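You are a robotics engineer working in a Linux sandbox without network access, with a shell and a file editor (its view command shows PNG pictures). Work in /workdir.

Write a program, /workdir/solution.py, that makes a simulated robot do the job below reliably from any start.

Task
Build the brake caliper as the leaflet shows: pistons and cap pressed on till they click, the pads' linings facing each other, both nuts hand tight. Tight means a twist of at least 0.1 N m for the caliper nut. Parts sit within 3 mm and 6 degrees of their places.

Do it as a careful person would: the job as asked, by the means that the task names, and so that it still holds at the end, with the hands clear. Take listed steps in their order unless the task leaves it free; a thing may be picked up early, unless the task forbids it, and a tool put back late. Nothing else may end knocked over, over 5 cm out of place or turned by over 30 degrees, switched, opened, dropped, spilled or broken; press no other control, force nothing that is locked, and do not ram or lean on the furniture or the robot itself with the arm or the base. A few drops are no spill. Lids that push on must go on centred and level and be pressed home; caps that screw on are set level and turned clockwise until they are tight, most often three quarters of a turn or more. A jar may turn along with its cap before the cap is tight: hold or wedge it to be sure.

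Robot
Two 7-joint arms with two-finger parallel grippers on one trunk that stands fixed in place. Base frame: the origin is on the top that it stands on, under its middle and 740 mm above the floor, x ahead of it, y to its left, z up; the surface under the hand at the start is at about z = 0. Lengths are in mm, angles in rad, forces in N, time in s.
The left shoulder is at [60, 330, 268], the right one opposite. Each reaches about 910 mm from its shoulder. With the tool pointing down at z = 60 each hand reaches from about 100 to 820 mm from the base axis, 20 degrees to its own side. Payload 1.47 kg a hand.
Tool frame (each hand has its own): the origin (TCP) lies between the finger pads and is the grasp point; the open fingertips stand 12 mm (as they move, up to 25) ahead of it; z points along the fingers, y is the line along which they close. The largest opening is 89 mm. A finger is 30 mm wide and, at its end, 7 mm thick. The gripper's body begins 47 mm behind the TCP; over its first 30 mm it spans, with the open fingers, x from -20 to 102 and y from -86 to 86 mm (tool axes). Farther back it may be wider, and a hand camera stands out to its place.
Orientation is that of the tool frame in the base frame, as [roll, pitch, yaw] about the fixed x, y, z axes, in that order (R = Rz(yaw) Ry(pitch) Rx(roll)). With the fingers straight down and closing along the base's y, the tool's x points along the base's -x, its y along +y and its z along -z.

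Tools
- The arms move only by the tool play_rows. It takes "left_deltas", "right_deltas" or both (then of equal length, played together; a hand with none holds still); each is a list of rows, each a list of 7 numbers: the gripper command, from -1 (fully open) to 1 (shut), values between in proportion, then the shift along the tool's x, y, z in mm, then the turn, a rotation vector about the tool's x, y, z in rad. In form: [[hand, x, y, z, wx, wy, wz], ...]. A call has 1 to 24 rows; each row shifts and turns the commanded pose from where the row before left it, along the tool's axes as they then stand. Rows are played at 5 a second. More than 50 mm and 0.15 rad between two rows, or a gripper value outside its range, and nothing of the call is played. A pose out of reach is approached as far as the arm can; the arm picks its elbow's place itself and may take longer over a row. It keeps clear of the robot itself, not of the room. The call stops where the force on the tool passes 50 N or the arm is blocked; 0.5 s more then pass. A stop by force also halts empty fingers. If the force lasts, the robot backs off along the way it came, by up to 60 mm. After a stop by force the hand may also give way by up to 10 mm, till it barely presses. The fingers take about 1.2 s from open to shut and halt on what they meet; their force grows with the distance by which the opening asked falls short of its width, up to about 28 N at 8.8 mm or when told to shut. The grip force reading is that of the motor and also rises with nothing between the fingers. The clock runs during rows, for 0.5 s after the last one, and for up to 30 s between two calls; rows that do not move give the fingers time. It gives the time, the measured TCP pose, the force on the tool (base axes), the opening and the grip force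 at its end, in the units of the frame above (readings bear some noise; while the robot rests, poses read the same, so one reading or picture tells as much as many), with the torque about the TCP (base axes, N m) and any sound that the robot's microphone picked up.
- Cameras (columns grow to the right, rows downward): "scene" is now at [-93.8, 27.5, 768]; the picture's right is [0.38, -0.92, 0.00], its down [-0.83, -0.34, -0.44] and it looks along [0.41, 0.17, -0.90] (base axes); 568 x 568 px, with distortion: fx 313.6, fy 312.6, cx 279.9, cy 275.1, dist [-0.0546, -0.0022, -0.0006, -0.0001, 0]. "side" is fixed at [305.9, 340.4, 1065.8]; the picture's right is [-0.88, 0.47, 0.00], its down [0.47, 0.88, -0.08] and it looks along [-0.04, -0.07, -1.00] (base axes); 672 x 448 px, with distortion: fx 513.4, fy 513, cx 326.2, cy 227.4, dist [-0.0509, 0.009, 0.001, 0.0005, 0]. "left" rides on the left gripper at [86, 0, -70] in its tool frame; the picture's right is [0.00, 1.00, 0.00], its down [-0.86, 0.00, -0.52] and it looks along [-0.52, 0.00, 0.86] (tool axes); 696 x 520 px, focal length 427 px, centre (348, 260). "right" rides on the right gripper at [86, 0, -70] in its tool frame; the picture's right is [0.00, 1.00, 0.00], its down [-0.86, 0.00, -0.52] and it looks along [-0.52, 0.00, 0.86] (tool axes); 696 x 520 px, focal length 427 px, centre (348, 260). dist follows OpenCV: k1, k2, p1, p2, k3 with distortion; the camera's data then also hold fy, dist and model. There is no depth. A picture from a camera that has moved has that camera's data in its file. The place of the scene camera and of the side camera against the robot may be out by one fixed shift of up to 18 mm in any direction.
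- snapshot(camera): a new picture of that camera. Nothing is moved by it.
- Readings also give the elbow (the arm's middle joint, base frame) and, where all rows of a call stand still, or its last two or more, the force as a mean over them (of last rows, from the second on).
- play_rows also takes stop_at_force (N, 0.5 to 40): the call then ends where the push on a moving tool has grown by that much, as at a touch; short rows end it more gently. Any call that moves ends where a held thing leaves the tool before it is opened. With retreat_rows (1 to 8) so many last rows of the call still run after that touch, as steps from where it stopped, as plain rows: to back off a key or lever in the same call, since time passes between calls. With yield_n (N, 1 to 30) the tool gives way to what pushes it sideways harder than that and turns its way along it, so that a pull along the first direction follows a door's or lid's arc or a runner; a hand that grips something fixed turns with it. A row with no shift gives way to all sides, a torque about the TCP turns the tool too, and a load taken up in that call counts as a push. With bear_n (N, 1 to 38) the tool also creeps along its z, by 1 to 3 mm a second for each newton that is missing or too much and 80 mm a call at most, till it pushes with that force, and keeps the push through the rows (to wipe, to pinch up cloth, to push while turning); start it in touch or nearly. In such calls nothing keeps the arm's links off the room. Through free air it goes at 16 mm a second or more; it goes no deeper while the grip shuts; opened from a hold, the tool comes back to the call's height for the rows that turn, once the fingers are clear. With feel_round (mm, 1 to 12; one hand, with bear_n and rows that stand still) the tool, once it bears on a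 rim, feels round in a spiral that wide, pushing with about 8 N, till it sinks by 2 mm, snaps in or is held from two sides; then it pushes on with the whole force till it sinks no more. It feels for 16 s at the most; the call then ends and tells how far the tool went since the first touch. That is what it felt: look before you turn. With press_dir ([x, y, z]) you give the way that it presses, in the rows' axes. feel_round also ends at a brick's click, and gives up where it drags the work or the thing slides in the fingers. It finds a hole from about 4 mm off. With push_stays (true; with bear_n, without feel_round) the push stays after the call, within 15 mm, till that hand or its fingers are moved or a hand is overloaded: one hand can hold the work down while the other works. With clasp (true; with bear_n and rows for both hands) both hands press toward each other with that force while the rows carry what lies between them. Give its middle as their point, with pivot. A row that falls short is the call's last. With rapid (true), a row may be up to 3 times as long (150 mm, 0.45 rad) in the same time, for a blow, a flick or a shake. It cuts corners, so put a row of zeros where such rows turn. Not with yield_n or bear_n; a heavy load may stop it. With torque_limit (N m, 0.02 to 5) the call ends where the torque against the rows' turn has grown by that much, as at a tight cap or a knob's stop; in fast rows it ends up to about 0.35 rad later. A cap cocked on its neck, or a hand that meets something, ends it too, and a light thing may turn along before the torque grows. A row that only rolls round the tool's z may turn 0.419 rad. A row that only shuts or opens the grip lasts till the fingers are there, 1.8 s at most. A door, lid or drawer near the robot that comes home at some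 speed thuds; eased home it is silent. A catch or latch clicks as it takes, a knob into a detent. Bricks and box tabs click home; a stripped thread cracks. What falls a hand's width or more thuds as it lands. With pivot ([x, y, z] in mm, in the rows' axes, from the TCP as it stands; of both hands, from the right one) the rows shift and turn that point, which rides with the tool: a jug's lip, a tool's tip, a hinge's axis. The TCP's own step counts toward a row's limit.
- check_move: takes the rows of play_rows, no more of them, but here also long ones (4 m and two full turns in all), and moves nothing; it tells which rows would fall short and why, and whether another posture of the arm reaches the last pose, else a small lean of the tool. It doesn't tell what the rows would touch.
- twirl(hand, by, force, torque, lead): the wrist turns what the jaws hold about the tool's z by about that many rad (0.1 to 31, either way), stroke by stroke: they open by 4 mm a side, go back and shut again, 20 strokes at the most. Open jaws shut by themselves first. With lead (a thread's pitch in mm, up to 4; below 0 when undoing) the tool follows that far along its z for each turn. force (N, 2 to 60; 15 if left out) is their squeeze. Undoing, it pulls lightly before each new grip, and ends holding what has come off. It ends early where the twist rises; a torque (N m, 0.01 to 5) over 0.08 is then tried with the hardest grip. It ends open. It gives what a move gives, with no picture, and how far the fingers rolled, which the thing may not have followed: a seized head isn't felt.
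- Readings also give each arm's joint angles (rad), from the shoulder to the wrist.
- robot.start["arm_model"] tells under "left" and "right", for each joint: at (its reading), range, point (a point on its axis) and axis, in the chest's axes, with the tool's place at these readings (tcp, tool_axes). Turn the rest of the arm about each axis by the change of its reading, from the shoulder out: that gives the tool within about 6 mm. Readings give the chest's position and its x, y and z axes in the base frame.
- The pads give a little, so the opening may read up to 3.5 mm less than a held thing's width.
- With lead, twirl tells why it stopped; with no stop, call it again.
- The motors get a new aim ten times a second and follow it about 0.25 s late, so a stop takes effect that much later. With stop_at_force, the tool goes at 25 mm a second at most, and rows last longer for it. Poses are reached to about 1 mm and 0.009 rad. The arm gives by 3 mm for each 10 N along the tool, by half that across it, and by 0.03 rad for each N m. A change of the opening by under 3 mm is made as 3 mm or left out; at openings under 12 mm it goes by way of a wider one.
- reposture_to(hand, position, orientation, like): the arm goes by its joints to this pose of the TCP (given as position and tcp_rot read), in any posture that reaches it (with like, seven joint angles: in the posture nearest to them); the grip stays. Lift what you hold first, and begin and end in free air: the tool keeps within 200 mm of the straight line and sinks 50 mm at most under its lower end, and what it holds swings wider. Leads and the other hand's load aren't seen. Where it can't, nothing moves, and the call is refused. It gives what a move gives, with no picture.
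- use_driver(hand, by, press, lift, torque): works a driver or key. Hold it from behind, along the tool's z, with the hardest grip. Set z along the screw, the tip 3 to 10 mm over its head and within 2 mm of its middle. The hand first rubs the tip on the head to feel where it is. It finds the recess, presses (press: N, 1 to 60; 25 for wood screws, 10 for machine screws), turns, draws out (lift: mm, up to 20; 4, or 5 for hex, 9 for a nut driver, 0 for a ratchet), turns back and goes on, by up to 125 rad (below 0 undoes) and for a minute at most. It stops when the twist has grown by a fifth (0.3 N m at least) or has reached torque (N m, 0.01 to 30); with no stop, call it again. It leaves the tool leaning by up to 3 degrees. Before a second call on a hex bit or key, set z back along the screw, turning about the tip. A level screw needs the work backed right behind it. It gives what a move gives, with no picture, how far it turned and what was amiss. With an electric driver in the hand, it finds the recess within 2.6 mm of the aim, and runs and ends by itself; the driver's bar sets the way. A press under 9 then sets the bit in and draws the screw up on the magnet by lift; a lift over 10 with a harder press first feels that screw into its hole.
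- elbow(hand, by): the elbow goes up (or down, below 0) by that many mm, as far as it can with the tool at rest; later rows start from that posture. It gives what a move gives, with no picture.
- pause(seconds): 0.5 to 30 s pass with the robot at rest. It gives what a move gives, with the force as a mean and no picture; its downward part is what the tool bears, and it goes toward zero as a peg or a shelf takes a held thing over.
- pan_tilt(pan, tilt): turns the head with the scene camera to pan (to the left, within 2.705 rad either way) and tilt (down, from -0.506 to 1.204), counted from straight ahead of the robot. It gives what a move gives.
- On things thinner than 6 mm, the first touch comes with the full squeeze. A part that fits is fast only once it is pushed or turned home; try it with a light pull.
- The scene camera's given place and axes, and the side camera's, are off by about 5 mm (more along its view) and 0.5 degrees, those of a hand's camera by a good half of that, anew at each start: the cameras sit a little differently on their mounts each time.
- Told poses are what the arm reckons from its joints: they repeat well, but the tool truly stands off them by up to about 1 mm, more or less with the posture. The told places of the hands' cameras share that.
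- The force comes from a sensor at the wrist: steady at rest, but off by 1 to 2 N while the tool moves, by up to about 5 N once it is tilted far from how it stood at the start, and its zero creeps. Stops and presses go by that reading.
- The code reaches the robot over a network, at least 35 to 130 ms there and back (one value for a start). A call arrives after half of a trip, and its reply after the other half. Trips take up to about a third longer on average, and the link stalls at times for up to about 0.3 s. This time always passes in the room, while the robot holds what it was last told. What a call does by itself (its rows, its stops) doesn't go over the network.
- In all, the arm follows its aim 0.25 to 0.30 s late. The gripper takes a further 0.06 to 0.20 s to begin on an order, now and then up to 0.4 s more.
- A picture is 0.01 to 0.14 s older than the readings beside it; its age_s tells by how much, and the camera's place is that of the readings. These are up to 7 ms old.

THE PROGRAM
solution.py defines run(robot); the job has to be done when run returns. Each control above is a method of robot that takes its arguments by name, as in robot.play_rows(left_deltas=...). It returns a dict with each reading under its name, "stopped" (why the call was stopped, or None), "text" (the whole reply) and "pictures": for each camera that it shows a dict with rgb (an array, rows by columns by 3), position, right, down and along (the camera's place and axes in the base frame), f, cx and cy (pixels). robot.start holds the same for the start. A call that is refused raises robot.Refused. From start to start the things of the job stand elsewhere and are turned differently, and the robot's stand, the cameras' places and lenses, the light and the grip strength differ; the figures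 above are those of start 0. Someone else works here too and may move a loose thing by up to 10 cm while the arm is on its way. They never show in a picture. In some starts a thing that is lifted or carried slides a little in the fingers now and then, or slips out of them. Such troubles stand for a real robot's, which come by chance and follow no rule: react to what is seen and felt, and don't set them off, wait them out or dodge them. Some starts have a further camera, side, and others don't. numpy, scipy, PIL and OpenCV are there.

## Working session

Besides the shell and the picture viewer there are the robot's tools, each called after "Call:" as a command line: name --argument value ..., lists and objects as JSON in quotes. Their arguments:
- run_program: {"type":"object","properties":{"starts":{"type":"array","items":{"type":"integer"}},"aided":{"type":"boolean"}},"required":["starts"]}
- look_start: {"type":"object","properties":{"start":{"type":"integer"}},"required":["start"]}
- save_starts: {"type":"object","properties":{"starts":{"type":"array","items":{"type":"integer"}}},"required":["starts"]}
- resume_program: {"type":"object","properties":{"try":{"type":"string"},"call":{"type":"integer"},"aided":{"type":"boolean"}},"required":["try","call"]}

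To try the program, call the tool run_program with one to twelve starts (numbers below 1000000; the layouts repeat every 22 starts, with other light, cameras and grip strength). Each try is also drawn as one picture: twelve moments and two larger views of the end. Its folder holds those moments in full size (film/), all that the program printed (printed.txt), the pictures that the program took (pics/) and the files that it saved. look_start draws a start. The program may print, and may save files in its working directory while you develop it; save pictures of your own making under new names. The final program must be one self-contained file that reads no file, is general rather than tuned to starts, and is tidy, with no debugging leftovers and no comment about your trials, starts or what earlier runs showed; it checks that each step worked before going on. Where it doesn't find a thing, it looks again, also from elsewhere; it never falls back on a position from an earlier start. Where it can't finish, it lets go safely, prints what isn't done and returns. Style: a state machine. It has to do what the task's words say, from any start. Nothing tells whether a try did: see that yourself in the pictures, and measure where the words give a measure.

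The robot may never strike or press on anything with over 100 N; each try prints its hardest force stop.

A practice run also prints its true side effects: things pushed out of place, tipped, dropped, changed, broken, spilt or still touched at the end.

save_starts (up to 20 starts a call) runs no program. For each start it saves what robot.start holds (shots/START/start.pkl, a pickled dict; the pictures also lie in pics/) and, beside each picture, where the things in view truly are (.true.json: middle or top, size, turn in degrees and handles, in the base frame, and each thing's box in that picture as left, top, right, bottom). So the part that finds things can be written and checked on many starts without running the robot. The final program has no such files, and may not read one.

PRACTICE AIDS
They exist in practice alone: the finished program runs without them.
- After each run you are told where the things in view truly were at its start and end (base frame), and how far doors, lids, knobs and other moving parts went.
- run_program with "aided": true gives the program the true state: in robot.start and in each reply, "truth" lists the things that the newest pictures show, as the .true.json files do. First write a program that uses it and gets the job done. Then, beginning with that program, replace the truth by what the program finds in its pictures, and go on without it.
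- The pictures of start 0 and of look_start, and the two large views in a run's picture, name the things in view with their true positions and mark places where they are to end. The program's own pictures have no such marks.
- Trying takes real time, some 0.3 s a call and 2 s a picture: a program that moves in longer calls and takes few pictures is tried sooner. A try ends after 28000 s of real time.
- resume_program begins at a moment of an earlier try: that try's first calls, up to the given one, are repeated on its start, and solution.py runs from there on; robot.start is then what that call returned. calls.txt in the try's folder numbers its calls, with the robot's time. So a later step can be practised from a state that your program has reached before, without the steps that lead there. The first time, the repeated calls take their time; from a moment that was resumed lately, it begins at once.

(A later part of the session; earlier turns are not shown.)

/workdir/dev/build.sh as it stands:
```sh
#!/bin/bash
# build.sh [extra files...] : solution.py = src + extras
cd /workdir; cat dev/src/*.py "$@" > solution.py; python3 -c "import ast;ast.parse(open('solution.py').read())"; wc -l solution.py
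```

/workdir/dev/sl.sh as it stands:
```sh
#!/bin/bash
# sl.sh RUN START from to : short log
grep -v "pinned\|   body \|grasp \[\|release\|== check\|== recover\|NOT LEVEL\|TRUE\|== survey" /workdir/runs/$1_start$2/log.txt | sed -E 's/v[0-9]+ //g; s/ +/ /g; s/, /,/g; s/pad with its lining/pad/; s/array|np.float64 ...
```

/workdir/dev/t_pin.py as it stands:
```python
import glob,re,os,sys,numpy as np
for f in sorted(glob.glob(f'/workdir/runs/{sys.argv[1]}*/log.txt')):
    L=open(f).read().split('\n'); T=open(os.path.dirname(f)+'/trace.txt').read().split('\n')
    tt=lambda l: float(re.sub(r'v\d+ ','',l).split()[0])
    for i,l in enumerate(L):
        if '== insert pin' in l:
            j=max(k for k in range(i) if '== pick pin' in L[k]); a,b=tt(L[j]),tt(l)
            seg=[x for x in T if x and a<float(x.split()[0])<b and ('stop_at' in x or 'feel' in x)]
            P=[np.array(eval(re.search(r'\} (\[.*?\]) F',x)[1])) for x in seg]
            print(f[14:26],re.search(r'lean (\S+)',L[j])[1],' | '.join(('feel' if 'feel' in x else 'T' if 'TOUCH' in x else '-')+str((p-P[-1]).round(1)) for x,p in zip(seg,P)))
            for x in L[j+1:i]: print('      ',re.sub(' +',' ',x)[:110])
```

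```bash
cd /workdir; python3 dev/t_pin.py 048; for s in 450 411 420 419; do dev/sl.sh 048 $s | grep "inspect\|pick"; done
```

```text
048_start411 20.11 T[0. 0. 0.]
       129 grasp [-0.4 0.11 0.64 -0.15 0. 0.21] 0.78 
       v9 129 body [ 0.05 -0.09 0.17 -0.12 -0.09 0.1 ] z -0.91 0.81 
       132 grasp [-0.15 -0.04 0.05 -0.09 0. 0.15] 0.64 
       v10 132 body [ 0.23 0.29 0.21 -0.05 -0. 0.04] z -0.69 0.75 
       138 release [ 0.61 -0.49 0.33 -0.02 0.08 14.93] F [0.3 0.1 0.8]
048_start411 29.97 T[ 0.5 -0.3 17.8] | feel[0. 0. 0.]
       229 grasp [ 0.02 0.06 0.37 0.13 -0. -0.3 ] 0.69 
       v16 229 body [-0.64 0.57 -0.06 -0.06 0.14 0.05] z -0.71 0.74 
       232 grasp [-0.11 0.06 0.17 0. -0. -0.01] 0.62 
       v17 232 body [ 0.09 0.18 0.17 -0.05 0.02 -0.12] z -0.55 0.65 
       253 release [ 0.61 0. -0.6 0.52 -0.39 -17.6 ] F [1.8 2. 9.5]
048_start419 20.11 T[0. 0. 0.]
       124 grasp [ 0.19 0.03 -0.03 -0.31 0. 0.46] 0.72 
       v9 124 body [-0.5 0.04 0.04 -0.03 0.09 0.02] z -0.88 0.82 
       127 grasp [ 0.08 -0. -0.11 -0.11 0. 0.16] 0.63 
       v10 127 body [-0.45 0.33 -0.28 0. -0.01 -0.06] z -1.16 0.74 
       133 release [ 0.24 -0.46 0.64 -0.07 -0.08 15.24] F [-0.4 0. 0.4]
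048_start419 19.94 T[0. 0. 0.]
       189 grasp [-0.25 -0.05 0.48 0.03 -0.02 -0.03] 0.85 
       v16 189 body [-0.26 -0.6 0.45 0.04 -0.03 -0.01] z -0.55 0.79 
       192 grasp [-0.44 -0.01 0.45 0. -0.02 -0. ] 0.84 
       v17 192 body [-0.21 0.26 0.05 0.04 0.01 -0. ] z -0.5 0.78 
       198 release [ 0.17 -0.64 0.13 0.3 0.14 149.93] F [-0.1 -0.1 0. ]
048_start420 20.0 T[0. 0. 0.]
       130 grasp [ 0.13 -0.08 0.22 0.04 0.02 -0.04] 0.88 
       v9 130 body [-0.19 -0.15 -0.16 -0.01 -0.17 -0.02] z -0.24 0.79 
       133 grasp [ 0.09 -0.02 -0.13 0.1 -0. -0.14] 0.87 
       v10 133 body [ 0.13 0.31 -0.1 -0.01 0.02 -0.01] z -0.34 0.76 
       140 release [ 0.31 -0.48 0.01 0.01 0.21 -149.86] F [-0.1 -0.5 0.9]
048_start420 29.91 T[ 2.5  0.1 16.7] | feel[0. 0. 0.]
       225 NOT LEVEL 0.12
       231 grasp [-0.05 0.04 0.58 -0.01 0. 0.01] 0.73 
       v16 231 body [ 0.32 0.55 -0.11 0.02 0.01 0.1 ] z -0.42 0.68 
       234 grasp [-0.03 0.03 -0. -0.07 -0. 0.16] 0.72 
       v17 234 body [ 0.03 -0.11 -0.07 0.02 -0.02 -0.01] z -0.49 0.71 
       244 release [ -1.07 -0.38 -0.05 -1.59 -0.17 135.01] F [ 0.6 -0.4 1. ]
048_start450 20.11 T[0. 0. 0.]
       117 NOT LEVEL 0.1
       122 grasp [-0.02 -0.11 0.04 0.04 0. -0.06] 0.82 
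       v9 122 body [ 2.46 0.4 -0.5 0.03 -0.24 0.18] z -0.17 0.79 
       125 grasp [-0.16 -0.04 0.17 0.03 -0.01 -0.04] 0.82 
       v10 125 body [-0.29 -0.02 0.03 -0.04 -0.06 -0.1 ] z -0.14 0.79 
       131 release [ 0.67 0.1 -0.18 0.74 -0.02 -149.96] F [-1.1 0.4 0.7]
048_start450 30.02 T[-0.7  0.6 17.6] | feel[0. 0. 0.]
       180 NOT LEVEL 0.11
       184 grasp [ 0.1 0.1 0.6 -0.04 -0.01 0.11] 0.76 
       v16 184 body [ 0.35 -0.86 0.72 -0.09 -0.07 -0.07] z 0.49 0.73 
       187 grasp [-0.4 -0.04 0.35 -0.08 -0.01 0.19] 0.7 
       v17 187 body [ 0.24 0.1 -0.06 0.06 -0.05 -0.03] z 0.43 0.76 
       203 release [ -0.14 -0.35 -0.23 0.68 -0.5 119.96] F [-1.8 0.6 0.7]
92 == inspect pin cpu1 [175.1 392.3 31.2 ] tilt 0.0 score 0.7
117 == pick pin cpu7 left [24. -0. 52.7] lean 20.1 gap 6.9 27.7 q6 2.0 
152 == inspect pin cpu2 [175.1 352.2 31.8 ] tilt 0.0 score 0.68
180 == pick pin cpu9 left [30. 0. 49.9] lean 30.0 gap 6.9 27.7 q6 1.9 
92 == inspect pin cpu1 [174.6 378.5 31.8 ] tilt 0.0 score 0.86
123 == pick pin cpu13 left [ 2. 0. 52.7] lean 20.1 gap 6.8 27.2 q6 1.5 
193 == inspect pin cpu3 [174.1 338.7 31.8 ] tilt 0.0 score 0.81
223 == pick pin cpu12 left [ 8. -0. 49.9] lean 29.9 gap 6.8 27.4 q6 1.3 
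98 == inspect pin cpu1 [174.7 389.3 31.2 ] tilt 0.0 score 0.87
124 == pick pin cpu7 left [24. 0. 52.7] lean 20.0 gap 6.8 27.9 q6 2.0 
199 == inspect pin cpu4 [174.9 349.8 31.8 ] tilt 0.0 score 0.8
225 == pick pin cpu8 left [30. 0. 49.9] lean 29.9 gap 6.8 27.2 q6 1.4 
92 == inspect pin cpu2 [178.1 401.3 31.2 ] tilt 0.0 score 0.81
118 == pick pin cpu12 left [ 2. -0. 52.7] lean 20.1 gap 6.6 27.6 q6 1.7 
158 == inspect pin cpu2 [177.4 361.5 31.8 ] tilt 0.0 score 0.85
183 == pick pin cpu7 left [24. 0. 52.7] lean 19.9 gap 6.6 28.1 q6 1.9 
```

```bash
cd /workdir/dev; ./build.sh; diff solution_046.py ../solution.py; awk 'length>130' ../solution.py | wc -l; (timeout 500 python3 mock.py 3 2>&1 | tail -5)
```

```text
2173 solution.py
798a799,810
> def pin_grasp_seen(view, grasp, down, others):
>     """The pose of a held pin in the tool frame; it is too slim to show a swivel, but may have slid downward."""
>     def merit(pose):
>         return likeness(view, PIN_SHAPE, pose, others)[0] - 0.01 * norm(difference(pose, grasp)[:3])
> 
>     def fitted(pose):
>         return fit([view], PIN_SHAPE, pose, [0.7, 0.15, 0.7, 0.01, 0.002, 0.02], others=others)
> 
>     starts = [shift(*down * depth) @ grasp for depth in np.arange(-9, 14, 1.5)]
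>     return max(map(fitted, [grasp, *sorted(starts, key=merit)[-4:]]), key=merit)
> 
> 
1160c1172,1175
<             self.grasp = grasp_seen(View(picture, self.mount), self.load.shape, self.grasp, bodies)
---
>             if self.load.kind is PIN:
>                 self.grasp = pin_grasp_seen(View(picture, self.mount), self.grasp, -self.pose[2, :3], bodies)
>             else:
>                 self.grasp = grasp_seen(View(picture, self.mount), self.load.shape, self.grasp, bodies)
1988c2003
<         if part.pose[2, 2] > 0.997 and kind not in (PIN, HALF):
---
>         if part.pose[2, 2] > 0.997 and kind is not HALF:
1991c2006
<             afloat = part.pose[2, 3] - self.room.floor(kind, part.centre)
---
>             afloat, most = part.pose[2, 3] - self.room.floor(kind, part.centre), 0.3 if kind is PIN else 1.2
1993c2008
<                 part.pose = shift(z=np.clip(afloat, -1.2, 1.2) - afloat) @ part.pose
---
>                 part.pose = shift(z=np.clip(afloat, -most, most) - afloat) @ part.pose
2063c2078,2080
<         beyond, seek = (0, arm.tap_round) if part.kind is PISTON else (2.5, arm.feel_round)
---
>         # A pin has to meet the bottom of its hole.
>         beyond, deepest = {PISTON: (0, np.inf), PIN: (5, 4)}.get(part.kind, (2.5, np.inf))
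>         seek = arm.tap_round if part.kind is PISTON else arm.feel_round
2069c2086,2087
<             if left < SEATED and (arm.pose @ arm.grasp)[2, 2] > 0.99:
---
>             off_seat = inverse(self.body.pose @ seat) @ arm.pose @ arm.grasp
>             if -deepest < left < SEATED and off_seat[2, 2] > 0.99 and norm(off_seat[:2, 3]) < 6:
0
3 83s calls 448 L20 R0 R10 R10 R0 R0 R7 R0 L0 R30 | The caliper is built. x1
```

```bash
cd /workdir/dev; cp ../solution.py solution_049.py; rm -rf src_049; cp -r src src_049
```

```text
(no output)
```

Call:
run_program --starts '[452,453,454,455,456,457,458,459,460,461,462,463]'

```text
start 452: the program ran to its end; ended at 1349 s after 627 calls; force stops 0; side effects: none; picture: runs/049_start452/film.png
truly, at the start (base frame, mm): caliper body middle [191.0, -88.0, 60.0], turned -89.0 degrees; brake pad middle [271.0, 190.0, 23.0], turned -90.0 degrees; brake pad middle [271.0, 80.0, 23.0], turned 90.0 degrees; outer caliper half middle [289.0, -364.0, 34.0], turned 83.0 degrees; brake piston middle [175.0, 210.0, 20.0], turned -90.0 degrees; caliper nut middle [156.0, -221.0, 15.0], turned -51.0 degrees; brake piston middle [175.0, 147.0, 20.0], turned -90.0 degrees; caliper nut middle [133.0, -254.0, 8.0], turned 0.0 degrees; bleed nipple cap middle [212.0, -369.0, 16.0], turned 87.0 degrees; brake caliper leaflet middle [486.0, -12.0, 133.0], turned -87.0 degrees; orange t-shirt middle [467.0, -348.0, 44.0], its own corners (two of the hem, then the upper outer ends) [[373.0, -356.0, 4.0], [477.0, -329.0, 2.0], [386.0, -477.0, 12.0], [398.0, -288.0, 1.0]], the middle of its top edge [577.0, -380.0, 5.0], 12% lying open; caliper parts board middle [233.0, -312.0, 9.0], turned -95.0 degrees;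 brake pad board middle [225.0, 135.0, 12.0], turned -90.0 degrees
truly, at the end (base frame, mm): caliper body middle [191.0, -88.0, 60.0], turned -89.0 degrees; pad pin middle [211.0, -62.0, 61.0], turned -134.0 degrees; brake pad middle [193.0, -88.0, 65.0], turned -89.0 degrees; brake pad middle [193.0, -88.0, 74.0], turned 91.0 degrees; outer caliper half middle [191.0, -88.0, 102.0], turned 91.0 degrees; brake piston middle [186.0, -106.0, 49.0], turned -108.0 degrees; caliper nut middle [192.0, -145.0, 112.0], turned -117.0 degrees; brake piston middle [185.0, -69.0, 49.0], turned 132.0 degrees; caliper nut middle [190.0, -31.0, 112.0], turned 110.0 degrees; bleed nipple cap middle [191.0, -87.0, 119.0], turned 23.0 degrees; orange t-shirt middle [467.0, -348.0, 44.0], its own corners (two of the hem, then the upper outer ends) [[373.0, -356.0, 4.0], [477.0, -329.0, 2.0], [386.0, -477.0, 12.0], [398.0, -288.0, 1.0]], the middle of its top edge [577.0, -380.0, 5.0], 12% lying open; caliper parts board middle [233.0, -312.0, 9.0], turned -95.0 degrees
The caliper is built.

start 453: the program ran to its end; ended at 1769 s after 936 calls; force stops 0; side effects: none; picture: runs/049_start453/film.png
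truly, at the start (base frame, mm): caliper body middle [213.0, -36.0, 60.0], turned -87.0 degrees; pad pin middle [230.0, 136.0, 32.0], turned -90.0 degrees; brake pad middle [326.0, 237.0, 23.0], turned -90.0 degrees; pad pin middle [230.0, 96.0, 32.0], turned -90.0 degrees; brake pad middle [326.0, 127.0, 23.0], turned 90.0 degrees; outer caliper half middle [286.0, -331.0, 33.0], turned 178.0 degrees; brake piston middle [229.0, 256.0, 20.0], turned -90.0 degrees; caliper nut middle [252.0, -213.0, 15.0], turned 127.0 degrees; brake piston middle [264.0, 206.0, 20.0], turned 78.0 degrees; caliper nut middle [259.0, -285.0, 15.0], turned 115.0 degrees; bleed nipple cap middle [204.0, -270.0, 16.0], turned -122.0 degrees; brake caliper leaflet middle [556.0, 43.0, 133.0], turned -92.0 degrees; brake pad board middle [279.0, 182.0, 12.0], turned -90.0 degrees; orange t-shirt middle [517.0, -297.0, 44.0], its own corners (two of the hem, then the upper outer ends) [[423.0, -306.0, 4.0], [527.0, -278.0, 2.0], [436.0, -426.0, 12.0], [448.0, -238.0, 1.0]], the middle of its top edge [627.0, -330.0, 5.0], 12% lying open
truly, at the end (base frame, mm): caliper body middle [212.0, -36.0, 60.0], turned -86.0 degrees; pad pin middle [234.0, -61.0, 61.0], turned -145.0 degrees; brake pad middle [214.0, -36.0, 65.0], turned -86.0 degrees; pad pin middle [231.0, -9.0, 61.0], turned -101.0 degrees; brake pad middle [214.0, -36.0, 74.0], turned 94.0 degrees; outer caliper half middle [212.0, -36.0, 102.0], turned -86.0 degrees; brake piston middle [207.0, -55.0, 49.0], turned -156.0 degrees; caliper nut middle [208.0, 21.0, 112.0], turned 83.0 degrees; brake piston middle [205.0, -18.0, 49.0], turned -175.0 degrees; caliper nut middle [216.0, -93.0, 112.0], turned 81.0 degrees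; bleed nipple cap middle [212.0, -36.0, 119.0], turned -122.0 degrees; orange t-shirt middle [517.0, -297.0, 44.0], its own corners (two of the hem, then the upper outer ends) [[423.0, -306.0, 4.0], [527.0, -278.0, 2.0], [436.0, -426.0, 12.0], [448.0, -238.0, 1.0]], the middle of its top edge [627.0, -330.0, 5.0], 12% lying open; caliper parts board middle [271.0, -278.0, 9.0], turned -87.0 degrees
Setback: the pad with its lining down slipped out of the fingers
Setback: the cap is not fast
Setback: the cap is not fast
Setback: the cap is not fast
Setback: the cap is not fast
Setback: the cap is not fast
Setback: the cap is not fast
Setback: the cap is not fast
Setback: the cap is not fast
Setback: the cap is not fast
Setback: the cap is not fast
Setback: the cap is not fast
Setback: the cap is not fast
Not done: cap

start 454: the program ran to its end; ended at 1593 s after 713 calls; force stops 0; side effects: none; picture: runs/049_start454/film.png
truly, at the start (base frame, mm): caliper body middle [314.0, 103.0, 60.0], turned -12.0 degrees; pad pin middle [275.0, 290.0, 32.0], turned -90.0 degrees; brake pad middle [371.0, 390.0, 23.0], turned -90.0 degrees; pad pin middle [275.0, 250.0, 32.0], turned -90.0 degrees; brake pad middle [371.0, 280.0, 23.0], turned 90.0 degrees; outer caliper half middle [237.0, -196.0, 27.0], turned 143.0 degrees; brake piston middle [275.0, 410.0, 20.0], turned -90.0 degrees; caliper nut middle [321.0, -220.0, 10.0], turned -88.0 degrees; brake piston middle [275.0, 347.0, 20.0], turned -90.0 degrees; caliper nut middle [274.0, -29.0, 15.0], turned 147.0 degrees; bleed nipple cap middle [412.0, -197.0, 16.0], turned 72.0 degrees; brake caliper leaflet middle [555.0, 216.0, 133.0], turned -91.0 degrees; caliper parts board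 middle [325.0, -116.0, 9.0], turned -91.0 degrees; orange t-shirt middle [567.0, -148.0, 44.0], its own corners (two of the hem, then the upper outer ends) [[473.0, -156.0, 4.0], [577.0, -129.0, 2.0], [486.0, -277.0, 12.0], [498.0, -88.0, 1.0]], the middle of its top edge [677.0, -180.0, 5.0], 12% lying open; brake pad board middle [325.0, 335.0, 12.0], turned -90.0 degrees
truly, at the end (base frame, mm): caliper body middle [314.0, 103.0, 60.0], turned -12.0 degrees; pad pin middle [293.0, 128.0, 61.0], turned 73.0 degrees; brake pad middle [315.0, 105.0, 65.0], turned -12.0 degrees; pad pin middle [344.0, 117.0, 61.0], turned -72.0 degrees; brake pad middle [325.0, 165.0, 17.0], turned 135.0 degrees; outer caliper half middle [237.0, -196.0, 27.0], turned 143.0 degrees; brake piston middle [295.0, 101.0, 49.0], turned -129.0 degrees; caliper nut middle [321.0, -220.0, 10.0], turned -88.0 degrees; brake piston middle [331.0, 93.0, 49.0], turned -133.0 degrees; caliper nut middle [274.0, -29.0, 15.0], turned 147.0 degrees; bleed nipple cap middle [412.0, -197.0, 16.0], turned 72.0 degrees; caliper parts board middle [325.0, -116.0, 9.0], turned -91.0 degrees; orange t-shirt middle [567.0, -148.0, 44.0], its own corners (two of the hem, then the upper outer ends) [[473.0, -156.0, 4.0], [577.0, -129.0, 2.0], [486.0, -277.0, 12.0], [498.0, -88.0, 1.0]], the middle of its top edge [677.0, -180.0, 5.0], 12% lying open
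Setback: the pad with its lining down slipped out of the fingers
Setback: no way to take the pad with its lining down
Setback: no way to take the pad with its lining down
Setback: no way to take the pad with its lining down
Setback: no way to take the pad with its lining down
Setback: no way to take the pad with its lining down
Setback: no way to take the pad with its lining down
Setback: no way to take the pad with its lining down
Setback: no way to take the pad with its lining down
Setback: no way to take the pad with its lining down
Not done: pad with its lining down, outer half, nut, nut, cap

start 455: the program ran to its end; ended at 1175 s after 532 calls; force stops 0; side effects: none; picture: runs/049_start455/film.png
truly, at the start (base frame, mm): caliper body middle [255.0, 225.0, 60.0], turned -180.0 degrees; pad pin middle [175.0, 379.0, 32.0], turned -91.0 degrees; brake pad middle [273.0, 477.0, 23.0], turned -91.0 degrees; pad pin middle [174.0, 339.0, 32.0], turned -91.0 degrees; brake pad middle [271.0, 367.0, 23.0], turned 89.0 degrees; outer caliper half middle [254.0, 23.0, 36.0], turned -103.0 degrees; brake piston middle [177.0, 498.0, 20.0], turned -91.0 degrees; caliper nut middle [186.0, -117.0, 6.0], turned 102.0 degrees; brake piston middle [176.0, 436.0, 20.0], turned -91.0 degrees; caliper nut middle [131.0, -119.0, 6.0], turned -74.0 degrees; bleed nipple cap middle [186.0, 21.0, 16.0], turned -131.0 degrees; orange t-shirt middle [467.0, -48.0, 44.0], its own corners (two of the hem, then the upper outer ends) [[373.0, -56.0, 4.0], [477.0, -29.0, 2.0], [386.0, -177.0, 12.0], [398.0, 12.0, 1.0]], the middle of its top edge [577.0, -80.0, 5.0], 12% lying open; brake caliper leaflet middle [508.0, 287.0, 133.0], turned -90.0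 degrees; caliper parts board middle [215.0, 32.0, 9.0], turned -103.0 degrees
truly, at the end (base frame, mm): caliper body middle [255.0, 225.0, 60.0], turned -180.0 degrees; pad pin middle [229.0, 204.0, 61.0], turned -155.0 degrees; brake pad middle [255.0, 223.0, 65.0], turned -180.0 degrees; pad pin middle [281.0, 204.0, 61.0], turned -49.0 degrees; brake pad middle [255.0, 223.0, 74.0], turned 0.0 degrees; outer caliper half middle [255.0, 225.0, 102.0], turned 0.0 degrees; brake piston middle [273.0, 231.0, 49.0], turned -170.0 degrees; caliper nut middle [198.0, 225.0, 112.0], turned 78.0 degrees; brake piston middle [236.0, 231.0, 49.0], turned -73.0 degrees; caliper nut middle [312.0, 225.0, 112.0], turned -10.0 degrees; bleed nipple cap middle [255.0, 225.0, 119.0], turned -126.0 degrees; orange t-shirt middle [467.0, -48.0, 44.0], its own corners (two of the hem, then the upper outer ends) [[373.0, -56.0, 4.0], [477.0, -29.0, 2.0], [386.0, -177.0, 12.0], [398.0, 12.0, 1.0]], the middle of its top edge [577.0, -80.0, 5.0], 12% lying open
The caliper is built.

start 456: the program ran to its end; ended at 1442 s after 623 calls; force stops 0; side effects: none; picture: runs/049_start456/film.png
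truly, at the start (base frame, mm): caliper body middle [232.0, 203.0, 60.0], turned -48.0 degrees; pad pin middle [175.0, 390.0, 32.0], turned -90.0 degrees; brake pad middle [271.0, 490.0, 23.0], turned -90.0 degrees; brake pad middle [271.0, 380.0, 23.0], turned 90.0 degrees; outer caliper half middle [225.0, 47.0, 32.0], turned 172.0 degrees; brake piston middle [175.0, 510.0, 20.0], turned -90.0 degrees; caliper nut middle [332.0, 6.0, 8.0], turned 80.0 degrees; brake piston middle [175.0, 447.0, 20.0], turned -90.0 degrees; caliper nut middle [143.0, -95.0, 15.0], turned -40.0 degrees; bleed nipple cap middle [201.0, -63.0, 16.0], turned 111.0 degrees; orange t-shirt middle [467.0, -48.0, 44.0], its own corners (two of the hem, then the upper outer ends) [[373.0, -56.0, 4.0], [477.0, -29.0, 2.0], [386.0, -177.0, 12.0], [398.0, 12.0, 1.0]], the middle of its top edge [577.0, -80.0, 5.0], 12% lying open; caliper parts board middle [225.0, -15.0, 9.0], turned -90.0 degrees; brake caliper leaflet middle [463.0, 349.0, 133.0], turned -88.0 degrees
truly, at the end (base frame, mm): caliper body middle [231.0, 203.0, 60.0], turned -47.0 degrees; brake pad middle [233.0, 204.0, 65.0], turned -47.0 degrees; brake pad middle [234.0, 204.0, 74.0], turned 133.0 degrees; outer caliper half middle [232.0, 202.0, 102.0], turned 132.0 degrees; brake piston middle [239.0, 185.0, 49.0], turned -25.0 degrees; caliper nut middle [193.0, 245.0, 112.0], turned 137.0 degrees; brake piston middle [214.0, 212.0, 49.0], turned -164.0 degrees; caliper nut middle [270.0, 161.0, 112.0], turned -45.0 degrees; bleed nipple cap middle [232.0, 203.0, 119.0], turned 133.0 degrees; orange t-shirt middle [467.0, -48.0, 44.0], its own corners (two of the hem, then the upper outer ends) [[373.0, -56.0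, 4.0], [477.0, -29.0, 2.0], [386.0, -177.0, 12.0], [398.0, 12.0, 1.0]], the middle of its top edge [577.0, -80.0, 5.0], 12% lying open
The caliper is built.

start 457: the program ran to its end; ended at 1559 s after 746 calls; force stops 0; side effects: none; picture: runs/049_start457/film.png
truly, at the start (base frame, mm): caliper body middle [201.0, -48.0, 60.0], turned 101.0 degrees; pad pin middle [225.0, 140.0, 32.0], turned -90.0 degrees; brake pad middle [321.0, 240.0, 23.0], turned -90.0 degrees; pad pin middle [225.0, 100.0, 32.0], turned -90.0 degrees; brake pad middle [321.0, 130.0, 23.0], turned 90.0 degrees; outer caliper half middle [337.0, -257.0, 33.0], turned -172.0 degrees; brake piston middle [225.0, 260.0, 20.0], turned -90.0 degrees; caliper nut middle [210.0, -160.0, 8.0], turned 97.0 degrees; brake piston middle [225.0, 197.0, 20.0], turned -90.0 degrees; caliper nut middle [261.0, -353.0, 15.0], turned 108.0 degrees; bleed nipple cap middle [235.0, -225.0, 16.0], turned -20.0 degrees; brake caliper leaflet middle [539.0, 109.0, 133.0], turned -83.0 degrees; brake pad board middle [275.0, 185.0, 12.0], turned -90.0 degrees; orange t-shirt middle [517.0, -298.0, 44.0], its own corners (two of the hem, then the upper outer ends) [[423.0, -306.0, 4.0], [527.0, -279.0, 2.0], [436.0, -427.0, 12.0], [448.0, -238.0, 1.0]], the middle of its top edge [627.0, -330.0, 5.0], 12% lying open; caliper parts board middle [275.0, -265.0, 9.0], turned -90.0 degrees
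truly, at the end (base frame, mm): caliper body middle [201.0, -48.0, 60.0], turned 101.0 degrees; pad pin middle [175.0, -27.0, 61.0], turned -3.0 degrees; brake pad middle [199.0, -50.0, 65.0], turned 101.0 degrees; pad pin middle [185.0, -78.0, 61.0], turned -134.0 degrees; brake pad middle [198.0, -49.0, 74.0], turned -79.0 degrees; outer caliper half middle [201.0, -49.0, 102.0], turned -79.0 degrees; brake piston middle [203.0, -29.0, 49.0], turned -94.0 degrees; caliper nut middle [211.0, -104.0, 112.0], turned 135.0 degrees; brake piston middle [210.0, -65.0, 49.0], turned 119.0 degrees; caliper nut middle [190.0, 8.0, 112.0], turned 90.0 degrees; bleed nipple cap middle [201.0, -49.0, 119.0], turned -46.0 degrees; orange t-shirt middle [517.0, -298.0, 44.0], its own corners (two of the hem, then the upper outer ends) [[423.0, -306.0, 4.0], [527.0, -279.0, 2.0], [436.0, -427.0, 12.0], [448.0, -238.0, 1.0]], the middle of its top edge [627.0, -330.0, 5.0], 12% lying open; caliper parts board middle [275.0, -265.0, 9.0], turned -90.0 degrees
Setback: the piston slipped out of the fingers
The caliper is built.

start 458: the program ran to its end; ended at 1574 s after 718 calls; force stops 0; side effects: none; picture: runs/049_start458/film.png
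truly, at the start (base frame, mm): caliper body middle [222.0, 13.0, 60.0], turned -170.0 degrees; pad pin middle [175.0, 190.0, 32.0], turned -90.0 degrees; brake pad middle [271.0, 290.0, 23.0], turned -90.0 degrees; pad pin middle [175.0, 150.0, 32.0], turned -90.0 degrees; brake pad middle [271.0, 180.0, 23.0], turned 90.0 degrees; outer caliper half middle [276.0, -261.0, 33.0], turned 158.0 degrees; brake piston middle [175.0, 310.0, 20.0], turned -90.0 degrees; caliper nut middle [168.0, -303.0, 15.0], turned 58.0 degrees; brake piston middle [175.0, 247.0, 20.0], turned -90.0 degrees; caliper nut middle [117.0, -174.0, 8.0], turned 72.0 degrees; bleed nipple cap middle [133.0, -205.0, 16.0], turned 98.0 degrees; brake caliper leaflet middle [485.0, 114.0, 133.0], turned -78.0 degrees; orange t-shirt middle [467.0, -247.0, 44.0], its own corners (two of the hem, then the upper outer ends) [[373.0, -256.0, 4.0], [477.0, -228.0, 2.0], [386.0, -376.0, 12.0], [398.0, -188.0, 1.0]], the middle of its top edge [577.0, -280.0, 5.0], 12% lying open; brake pad board middle [225.0, 235.0, 12.0], turned -90.0 degrees
truly, at the end (base frame, mm): caliper body middle [222.0, 14.0, 60.0], turned -169.0 degrees; pad pin middle [252.0, -2.0, 61.0], turned -19.0 degrees; brake pad middle [223.0, 11.0, 65.0], turned -169.0 degrees; pad pin middle [201.0, -11.0, 61.0], turned 155.0 degrees; brake pad middle [222.0, 12.0, 74.0], turned 11.0 degrees; outer caliper half middle [223.0, 13.0, 102.0], turned -169.0 degrees; brake piston middle [203.0, 16.0, 49.0], turned 28.0 degrees; caliper nut middle [166.0, 3.0, 112.0], turned -19.0 degrees; brake piston middle [239.0, 23.0, 49.0], turned -112.0 degrees; caliper nut middle [278.0, 24.0, 112.0], turned 165.0 degrees; bleed nipple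 cap middle [223.0, 13.0, 119.0], turned 1.0 degrees; orange t-shirt middle [467.0, -247.0, 44.0], its own corners (two of the hem, then the upper outer ends) [[373.0, -256.0, 4.0], [477.0, -228.0, 2.0], [386.0, -376.0, 12.0], [398.0, -188.0, 1.0]], the middle of its top edge [577.0, -280.0, 5.0], 12% lying open; caliper parts board middle [218.0, -209.0, 9.0], turned -90.0 degrees
Setback: the piston is not where it was
The caliper is built.

start 459: the program ran to its end; ended at 1323 s after 625 calls; force stops 0; side effects: none; picture: runs/049_start459/film.png
truly, at the start (base frame, mm): caliper body middle [268.0, 41.0, 60.0], turned 37.0 degrees; pad pin middle [227.0, 250.0, 32.0], turned -89.0 degrees; brake pad middle [322.0, 352.0, 23.0], turned -89.0 degrees; pad pin middle [228.0, 211.0, 32.0], turned -89.0 degrees; brake pad middle [324.0, 242.0, 23.0], turned 91.0 degrees; outer caliper half middle [341.0, -285.0, 28.0], turned -112.0 degrees; brake piston middle [225.0, 370.0, 20.0], turned -89.0 degrees; caliper nut middle [241.0, -205.0, 15.0], turned -44.0 degrees; brake piston middle [266.0, 202.0, 20.0], turned -92.0 degrees; caliper nut middle [210.0, -144.0, 15.0], turned -98.0 degrees; bleed nipple cap middle [219.0, -264.0, 16.0], turned -2.0 degrees; brake caliper leaflet middle [522.0, 191.0, 133.0], turned -94.0 degrees; brake pad board middle [277.0, 296.0, 12.0], turned -89.0 degrees; orange t-shirt middle [517.0, -198.0, 44.0], its own corners (two of the hem, then the upper outer ends) [[423.0, -206.0, 4.0], [527.0, -179.0, 2.0], [436.0, -327.0, 12.0], [448.0, -138.0, 1.0]], the middle of its top edge [627.0, -230.0, 5.0], 12% lying open; caliper parts board middle [288.0, -186.0, 9.0], turned -95.0 degrees
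truly, at the end (base frame, mm): caliper body middle [268.0, 41.0, 60.0], turned 37.0 degrees; pad pin middle [235.0, 42.0, 61.0], turned -67.0 degrees; brake pad middle [267.0, 43.0, 65.0], turned 37.0 degrees; pad pin middle [276.0, 73.0, 61.0], turned -95.0 degrees; brake pad middle [267.0, 43.0, 74.0], turned -143.0 degrees; outer caliper half middle [268.0, 41.0, 102.0], turned 37.0 degrees; brake piston middle [286.0, 47.0, 49.0], turned -38.0 degrees; caliper nut middle [313.0, 75.0, 112.0], turned -20.0 degrees; brake piston middle [257.0, 25.0, 49.0], turned -37.0 degrees; caliper nut middle [223.0, 7.0, 112.0], turned -79.0 degrees; bleed nipple cap middle [268.0, 41.0, 119.0], turned -45.0 degrees; orange t-shirt middle [517.0, -198.0, 44.0], its own corners (two of the hem, then the upper outer ends) [[423.0, -206.0, 4.0], [527.0, -179.0, 2.0], [436.0, -327.0, 12.0], [448.0, -138.0, 1.0]], the middle of its top edge [627.0, -230.0, 5.0], 12% lying open; caliper parts board middle [288.0, -186.0, 9.0], turned -95.0 degrees
Setback: the cap is not in its seat
The caliper is built.

start 460: the program ran to its end; ended at 1256 s after 569 calls; force stops 0; side effects: none; picture: runs/049_start460/film.png
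truly, at the start (base frame, mm): caliper body middle [176.0, 15.0, 60.0], turned -86.0 degrees; pad pin middle [175.0, 190.0, 32.0], turned -90.0 degrees; brake pad middle [271.0, 290.0, 23.0], turned -90.0 degrees; brake pad middle [271.0, 180.0, 23.0], turned 90.0 degrees; outer caliper half middle [259.0, -280.0, 34.0], turned -155.0 degrees; brake piston middle [175.0, 310.0, 20.0], turned -90.0 degrees; caliper nut middle [154.0, -226.0, 15.0], turned 2.0 degrees; brake piston middle [144.0, 228.0, 20.0], turned 24.0 degrees; caliper nut middle [179.0, -135.0, 15.0], turned -18.0 degrees; bleed nipple cap middle [161.0, -178.0, 16.0], turned -41.0 degrees; brake caliper leaflet middle [483.0, 75.0, 133.0], turned -87.0 degrees; orange t-shirt middle [467.0, -247.0, 44.0], its own corners (two of the hem, then the upper outer ends) [[373.0, -256.0, 4.0], [477.0, -228.0, 2.0], [386.0, -376.0, 12.0], [398.0, -188.0, 1.0]], the middle of its top edge [577.0, -280.0, 5.0], 12% lying open; brake pad board middle [225.0, 235.0, 12.0], turned -90.0 degrees; caliper parts board middle [239.0, -232.0, 9.0], turned -99.0 degrees
truly, at the end (base frame, mm): caliper body middle [176.0, 15.0, 60.0], turned -86.0 degrees; pad pin middle [195.0, 43.0, 61.0], turned -104.0 degrees; brake pad middle [179.0, 16.0, 65.0], turned -86.0 degrees; pad pin middle [198.0, -9.0, 61.0], turned -86.0 degrees; brake pad middle [179.0, 16.0, 74.0], turned 93.0 degrees; outer caliper half middle [177.0, 16.0, 102.0], turned 93.0 degrees; brake piston middle [172.0, -4.0, 49.0], turned -153.0 degrees; caliper nut middle [173.0, 72.0, 112.0], turned -128.0 degrees; brake piston middle [169.0, 33.0, 49.0], turned 116.0 degrees; caliper nut middle [180.0, -42.0, 112.0], turned -39.0 degrees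; bleed nipple cap middle [177.0, 16.0, 119.0], turned -58.0 degrees; orange t-shirt middle [467.0, -247.0, 44.0], its own corners (two of the hem, then the upper outer ends) [[373.0, -256.0, 4.0], [477.0, -228.0, 2.0], [386.0, -376.0, 12.0], [398.0, -188.0, 1.0]], the middle of its top edge [577.0, -280.0, 5.0], 12% lying open; caliper parts board middle [239.0, -232.0, 9.0], turned -99.0 degrees
The caliper is built.

start 461: the program ran to its end; ended at 1464 s after 659 calls; force stops 0; side effects: none; picture: runs/049_start461/film.png
truly, at the start (base frame, mm): caliper body middle [183.0, 203.0, 60.0], turned 95.0 degrees; brake pad middle [271.0, 490.0, 23.0], turned -90.0 degrees; brake pad middle [271.0, 380.0, 23.0], turned 90.0 degrees; outer caliper half middle [264.0, 54.0, 27.0], turned -10.0 degrees; brake piston middle [175.0, 510.0, 20.0], turned -90.0 degrees; caliper nut middle [136.0, 45.0, 15.0], turned 44.0 degrees; brake piston middle [175.0, 447.0, 20.0], turned -90.0 degrees; caliper nut middle [214.0, -59.0, 15.0], turned 76.0 degrees; bleed nipple cap middle [159.0, -118.0, 7.0], turned 113.0 degrees; orange t-shirt middle [467.0, -47.0, 44.0], its own corners (two of the hem, then the upper outer ends) [[373.0, -56.0, 4.0], [477.0, -28.0, 2.0], [386.0, -176.0, 12.0], [398.0, 12.0, 1.0]], the middle of its top edge [577.0, -80.0, 5.0], 12% lying open; caliper parts board middle [225.0, -15.0, 9.0], turned -90.0 degrees; brake caliper leaflet middle [464.0, 357.0, 133.0], turned -81.0 degrees; brake pad board middle [225.0, 435.0, 12.0], turned -90.0 degrees
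truly, at the end (base frame, mm): caliper body middle [183.0, 203.0, 60.0], turned 95.0 degrees; brake pad middle [181.0, 203.0, 65.0], turned 95.0 degrees; brake pad middle [181.0, 203.0, 74.0], turned -85.0 degrees; outer caliper half middle [183.0, 204.0, 102.0], turned -86.0 degrees; brake piston middle [191.0, 185.0, 49.0], turned 67.0 degrees; caliper nut middle [188.0, 146.0, 112.0], turned 38.0 degrees; brake piston middle [187.0, 222.0, 49.0], turned -161.0 degrees; caliper nut middle [178.0, 260.0, 112.0], turned 69.0 degrees; bleed nipple cap middle [183.0, 204.0, 119.0], turned 158.0 degrees; orange t-shirt middle [467.0, -47.0, 44.0], its own corners (two of the hem, then the upper outer ends) [[373.0, -56.0, 4.0], [477.0, -28.0, 2.0], [386.0, -176.0, 12.0], [398.0, 12.0, 1.0]], the middle of its top edge [577.0, -80.0, 5.0], 12% lying open
Setback: the cap is not where it was
The caliper is built.

start 462: the program ran to its end; ended at 1504 s after 692 calls; force stops 0; side effects: none; picture: runs/049_start462/film.png
truly, at the start (base frame, mm): caliper body middle [264.0, 190.0, 60.0], turned 180.0 degrees; pad pin middle [172.0, 382.0, 32.0], turned -95.0 degrees; brake pad middle [276.0, 474.0, 23.0], turned -95.0 degrees; pad pin middle [169.0, 342.0, 32.0], turned -95.0 degrees; brake pad middle [267.0, 364.0, 23.0], turned 85.0 degrees; outer caliper half middle [206.0, 65.0, 30.0], turned 12.0 degrees; brake piston middle [182.0, 502.0, 20.0], turned -95.0 degrees; caliper nut middle [168.0, -97.0, 15.0], turned 120.0 degrees; brake piston middle [177.0, 439.0, 20.0], turned -95.0 degrees; caliper nut middle [139.0, -24.0, 8.0], turned 58.0 degrees; bleed nipple cap middle [222.0, -85.0, 16.0], turned 9.0 degrees; orange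 t-shirt middle [467.0, -48.0, 44.0], its own corners (two of the hem, then the upper outer ends) [[373.0, -56.0, 4.0], [477.0, -29.0, 2.0], [386.0, -177.0, 12.0], [398.0, 12.0, 1.0]], the middle of its top edge [577.0, -80.0, 5.0], 12% lying open; brake caliper leaflet middle [503.0, 331.0, 133.0], turned -95.0 degrees; caliper parts board middle [242.0, -28.0, 9.0], turned -107.0 degrees
truly, at the end (base frame, mm): caliper body middle [264.0, 190.0, 60.0], turned 180.0 degrees; pad pin middle [238.0, 170.0, 61.0], turned 111.0 degrees; brake pad middle [264.0, 188.0, 65.0], turned 180.0 degrees; pad pin middle [290.0, 170.0, 61.0], turned -175.0 degrees; brake pad middle [264.0, 188.0, 74.0], turned 0.0 degrees; outer caliper half middle [264.0, 190.0, 102.0], turned -1.0 degrees; brake piston middle [282.0, 196.0, 49.0], turned -124.0 degrees; caliper nut middle [207.0, 190.0, 112.0], turned 108.0 degrees; brake piston middle [245.0, 196.0, 49.0], turned 137.0 degrees; caliper nut middle [321.0, 190.0, 112.0], turned 78.0 degrees; bleed nipple cap middle [264.0, 190.0, 119.0], turned 5.0 degrees; orange t-shirt middle [467.0, -48.0, 44.0], its own corners (two of the hem, then the upper outer ends) [[373.0, -56.0, 4.0], [477.0, -29.0, 2.0], [386.0, -177.0, 12.0], [398.0, 12.0, 1.0]], the middle of its top edge [577.0, -80.0, 5.0], 12% lying open
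Setback: the piston slipped out of the fingers
Setback: the outer half slipped out of the fingers
The caliper is built.

start 463: the program ran to its end; ended at 1953 s after 857 calls; force stops 0; side effects: none; picture: runs/049_start463/film.png
truly, at the start (base frame, mm): caliper body middle [212.0, 222.0, 60.0], turned -178.0 degrees; pad pin middle [178.0, 402.0, 32.0], turned -91.0 degrees; brake pad middle [276.0, 500.0, 23.0], turned -91.0 degrees; brake pad middle [274.0, 390.0, 23.0], turned 89.0 degrees; outer caliper half middle [323.0, 61.0, 24.0], turned -82.0 degrees; brake piston middle [180.0, 522.0, 20.0], turned -91.0 degrees; caliper nut middle [164.0, 2.0, 15.0], turned 85.0 degrees; brake piston middle [179.0, 459.0, 20.0], turned -91.0 degrees; caliper nut middle [224.0, -62.0, 15.0], turned -141.0 degrees; bleed nipple cap middle [203.0, 11.0, 16.0], turned 91.0 degrees; orange t-shirt middle [467.0, -48.0, 44.0], its own corners (two of the hem, then the upper outer ends) [[373.0, -56.0, 4.0], [477.0, -29.0, 2.0], [386.0, -177.0, 12.0], [398.0, 12.0, 1.0]], the middle of its top edge [577.0, -80.0, 5.0], 12% lying open; caliper parts board middle [222.0, -4.0, 9.0], turned -87.0 degrees; brake caliper leaflet middle [503.0, 342.0, 133.0], turned -91.0 degrees
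truly, at the end (base frame, mm): caliper body middle [212.0, 222.0, 60.0], turned -178.0 degrees; pad pin middle [239.0, 203.0, 61.0], turned -16.0 degrees; brake pad middle [212.0, 220.0, 74.0], turned 2.0 degrees; brake pad middle [212.0, 220.0, 65.0], turned -178.0 degrees; outer caliper half middle [213.0, 222.0, 102.0], turned 2.0 degrees; brake piston middle [193.0, 228.0, 49.0], turned 4.0 degrees; caliper nut middle [269.0, 224.0, 112.0], turned 78.0 degrees; brake piston middle [230.0, 229.0, 49.0], turned -120.0 degrees; caliper nut middle [155.0, 220.0, 112.0], turned -115.0 degrees; bleed nipple cap middle [213.0, 222.0, 119.0], turned 108.0 degrees; orange t-shirt middle [467.0, -48.0, 44.0], its own corners (two of the hem, then the upper outer ends) [[373.0, -56.0, 4.0], [477.0, -29.0, 2.0], [386.0, -177.0, 12.0], [398.0, 12.0, 1.0]], the middle of its top edge [577.0, -80.0, 5.0], 12% lying open
Setback: the pad with its lining up slipped out of the fingers
Setback: the pad with its lining up slipped out of the fingers
Setback: the pad with its lining up sits wrongly
Setback: the pad with its lining up is not where it was
The caliper is built.
```

```bash
cd /workdir/runs; ls 049_start453; ls 049_start453/pics | wc -l; grep -n -i "click\|heard" 049_start453/calls.txt | head; grep -n "twirl" 049_start453/calls.txt | tail -1; awk 'NR>=640 && NR<=720' 049_start453/calls.txt | cut -c1-160
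```

```text
calls.txt
film
film.png
pics
printed.txt
solution.py
264
561:561 1234.5 s twirl
640 1345.3 s play_rows
641 1346.1 s play_rows
642 1347.9 s play_rows
643 1348.7 s play_rows
644 1350.5 s play_rows
645 1351.3 s play_rows
646 1353.1 s play_rows
647 1353.9 s play_rows
648 1355.7 s play_rows
649 1357.9 s reposture_to
650 1360.6 s reposture_to
651 1362.6 s play_rows
652 1363.7 s pause
653 1363.8 s snapshot
654 1365.9 s reposture_to
655 1367.0 s pause
656 1367.1 s snapshot
657 1370.1 s play_rows
658 1371.2 s reposture_to
659 1372.2 s pause
660 1372.3 s snapshot
661 1373.9 s play_rows
662 1376.7 s play_rows
663 1378.5 s play_rows
664 1379.3 s play_rows
665 1381.1 s play_rows
666 1381.9 s play_rows
667 1383.7 s play_rows
668 1384.5 s play_rows
669 1386.3 s play_rows
670 1387.1 s play_rows
671 1388.9 s play_rows
672 1389.7 s play_rows
673 1391.5 s play_rows
674 1392.3 s play_rows
675 1394.2 s play_rows
676 1396.1 s reposture_to
677 1398.0 s reposture_to
678 1400.0 s play_rows
679 1401.1 s pause
680 1401.2 s snapshot
681 1403.3 s reposture_to
682 1404.4 s pause
683 1404.5 s snapshot
684 1407.8 s play_rows
685 1408.7 s reposture_to
686 1409.8 s pause
687 1409.8 s snapshot
688 1411.5 s play_rows
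689 1414.3 s play_rows
690 1416.1 s play_rows
691 1416.9 s play_rows
692 1418.7 s play_rows
693 1419.5 s play_rows
694 1421.3 s play_rows
695 1422.1 s play_rows
696 1423.9 s play_rows
697 1424.7 s play_rows
698 1426.5 s play_rows
699 1427.4 s play_rows
700 1429.2 s play_rows
701 1430.0 s play_rows
702 1431.8 s play_rows
703 1435.1 s reposture_to
704 1438.9 s reposture_to
705 1440.9 s play_rows
706 1442.0 s pause
707 1442.0 s snapshot
708 1444.2 s reposture_to
709 1445.2 s pause
710 1445.3 s snapshot
711 1448.3 s play_rows
712 1449.2 s reposture_to
713 1450.3 s pause
714 1450.3 s snapshot
715 1451.9 s play_rows
716 1454.7 s play_rows
717 1456.5 s play_rows
718 1457.3 s play_rows
719 1459.1 s play_rows
720 1459.9 s play_rows
```

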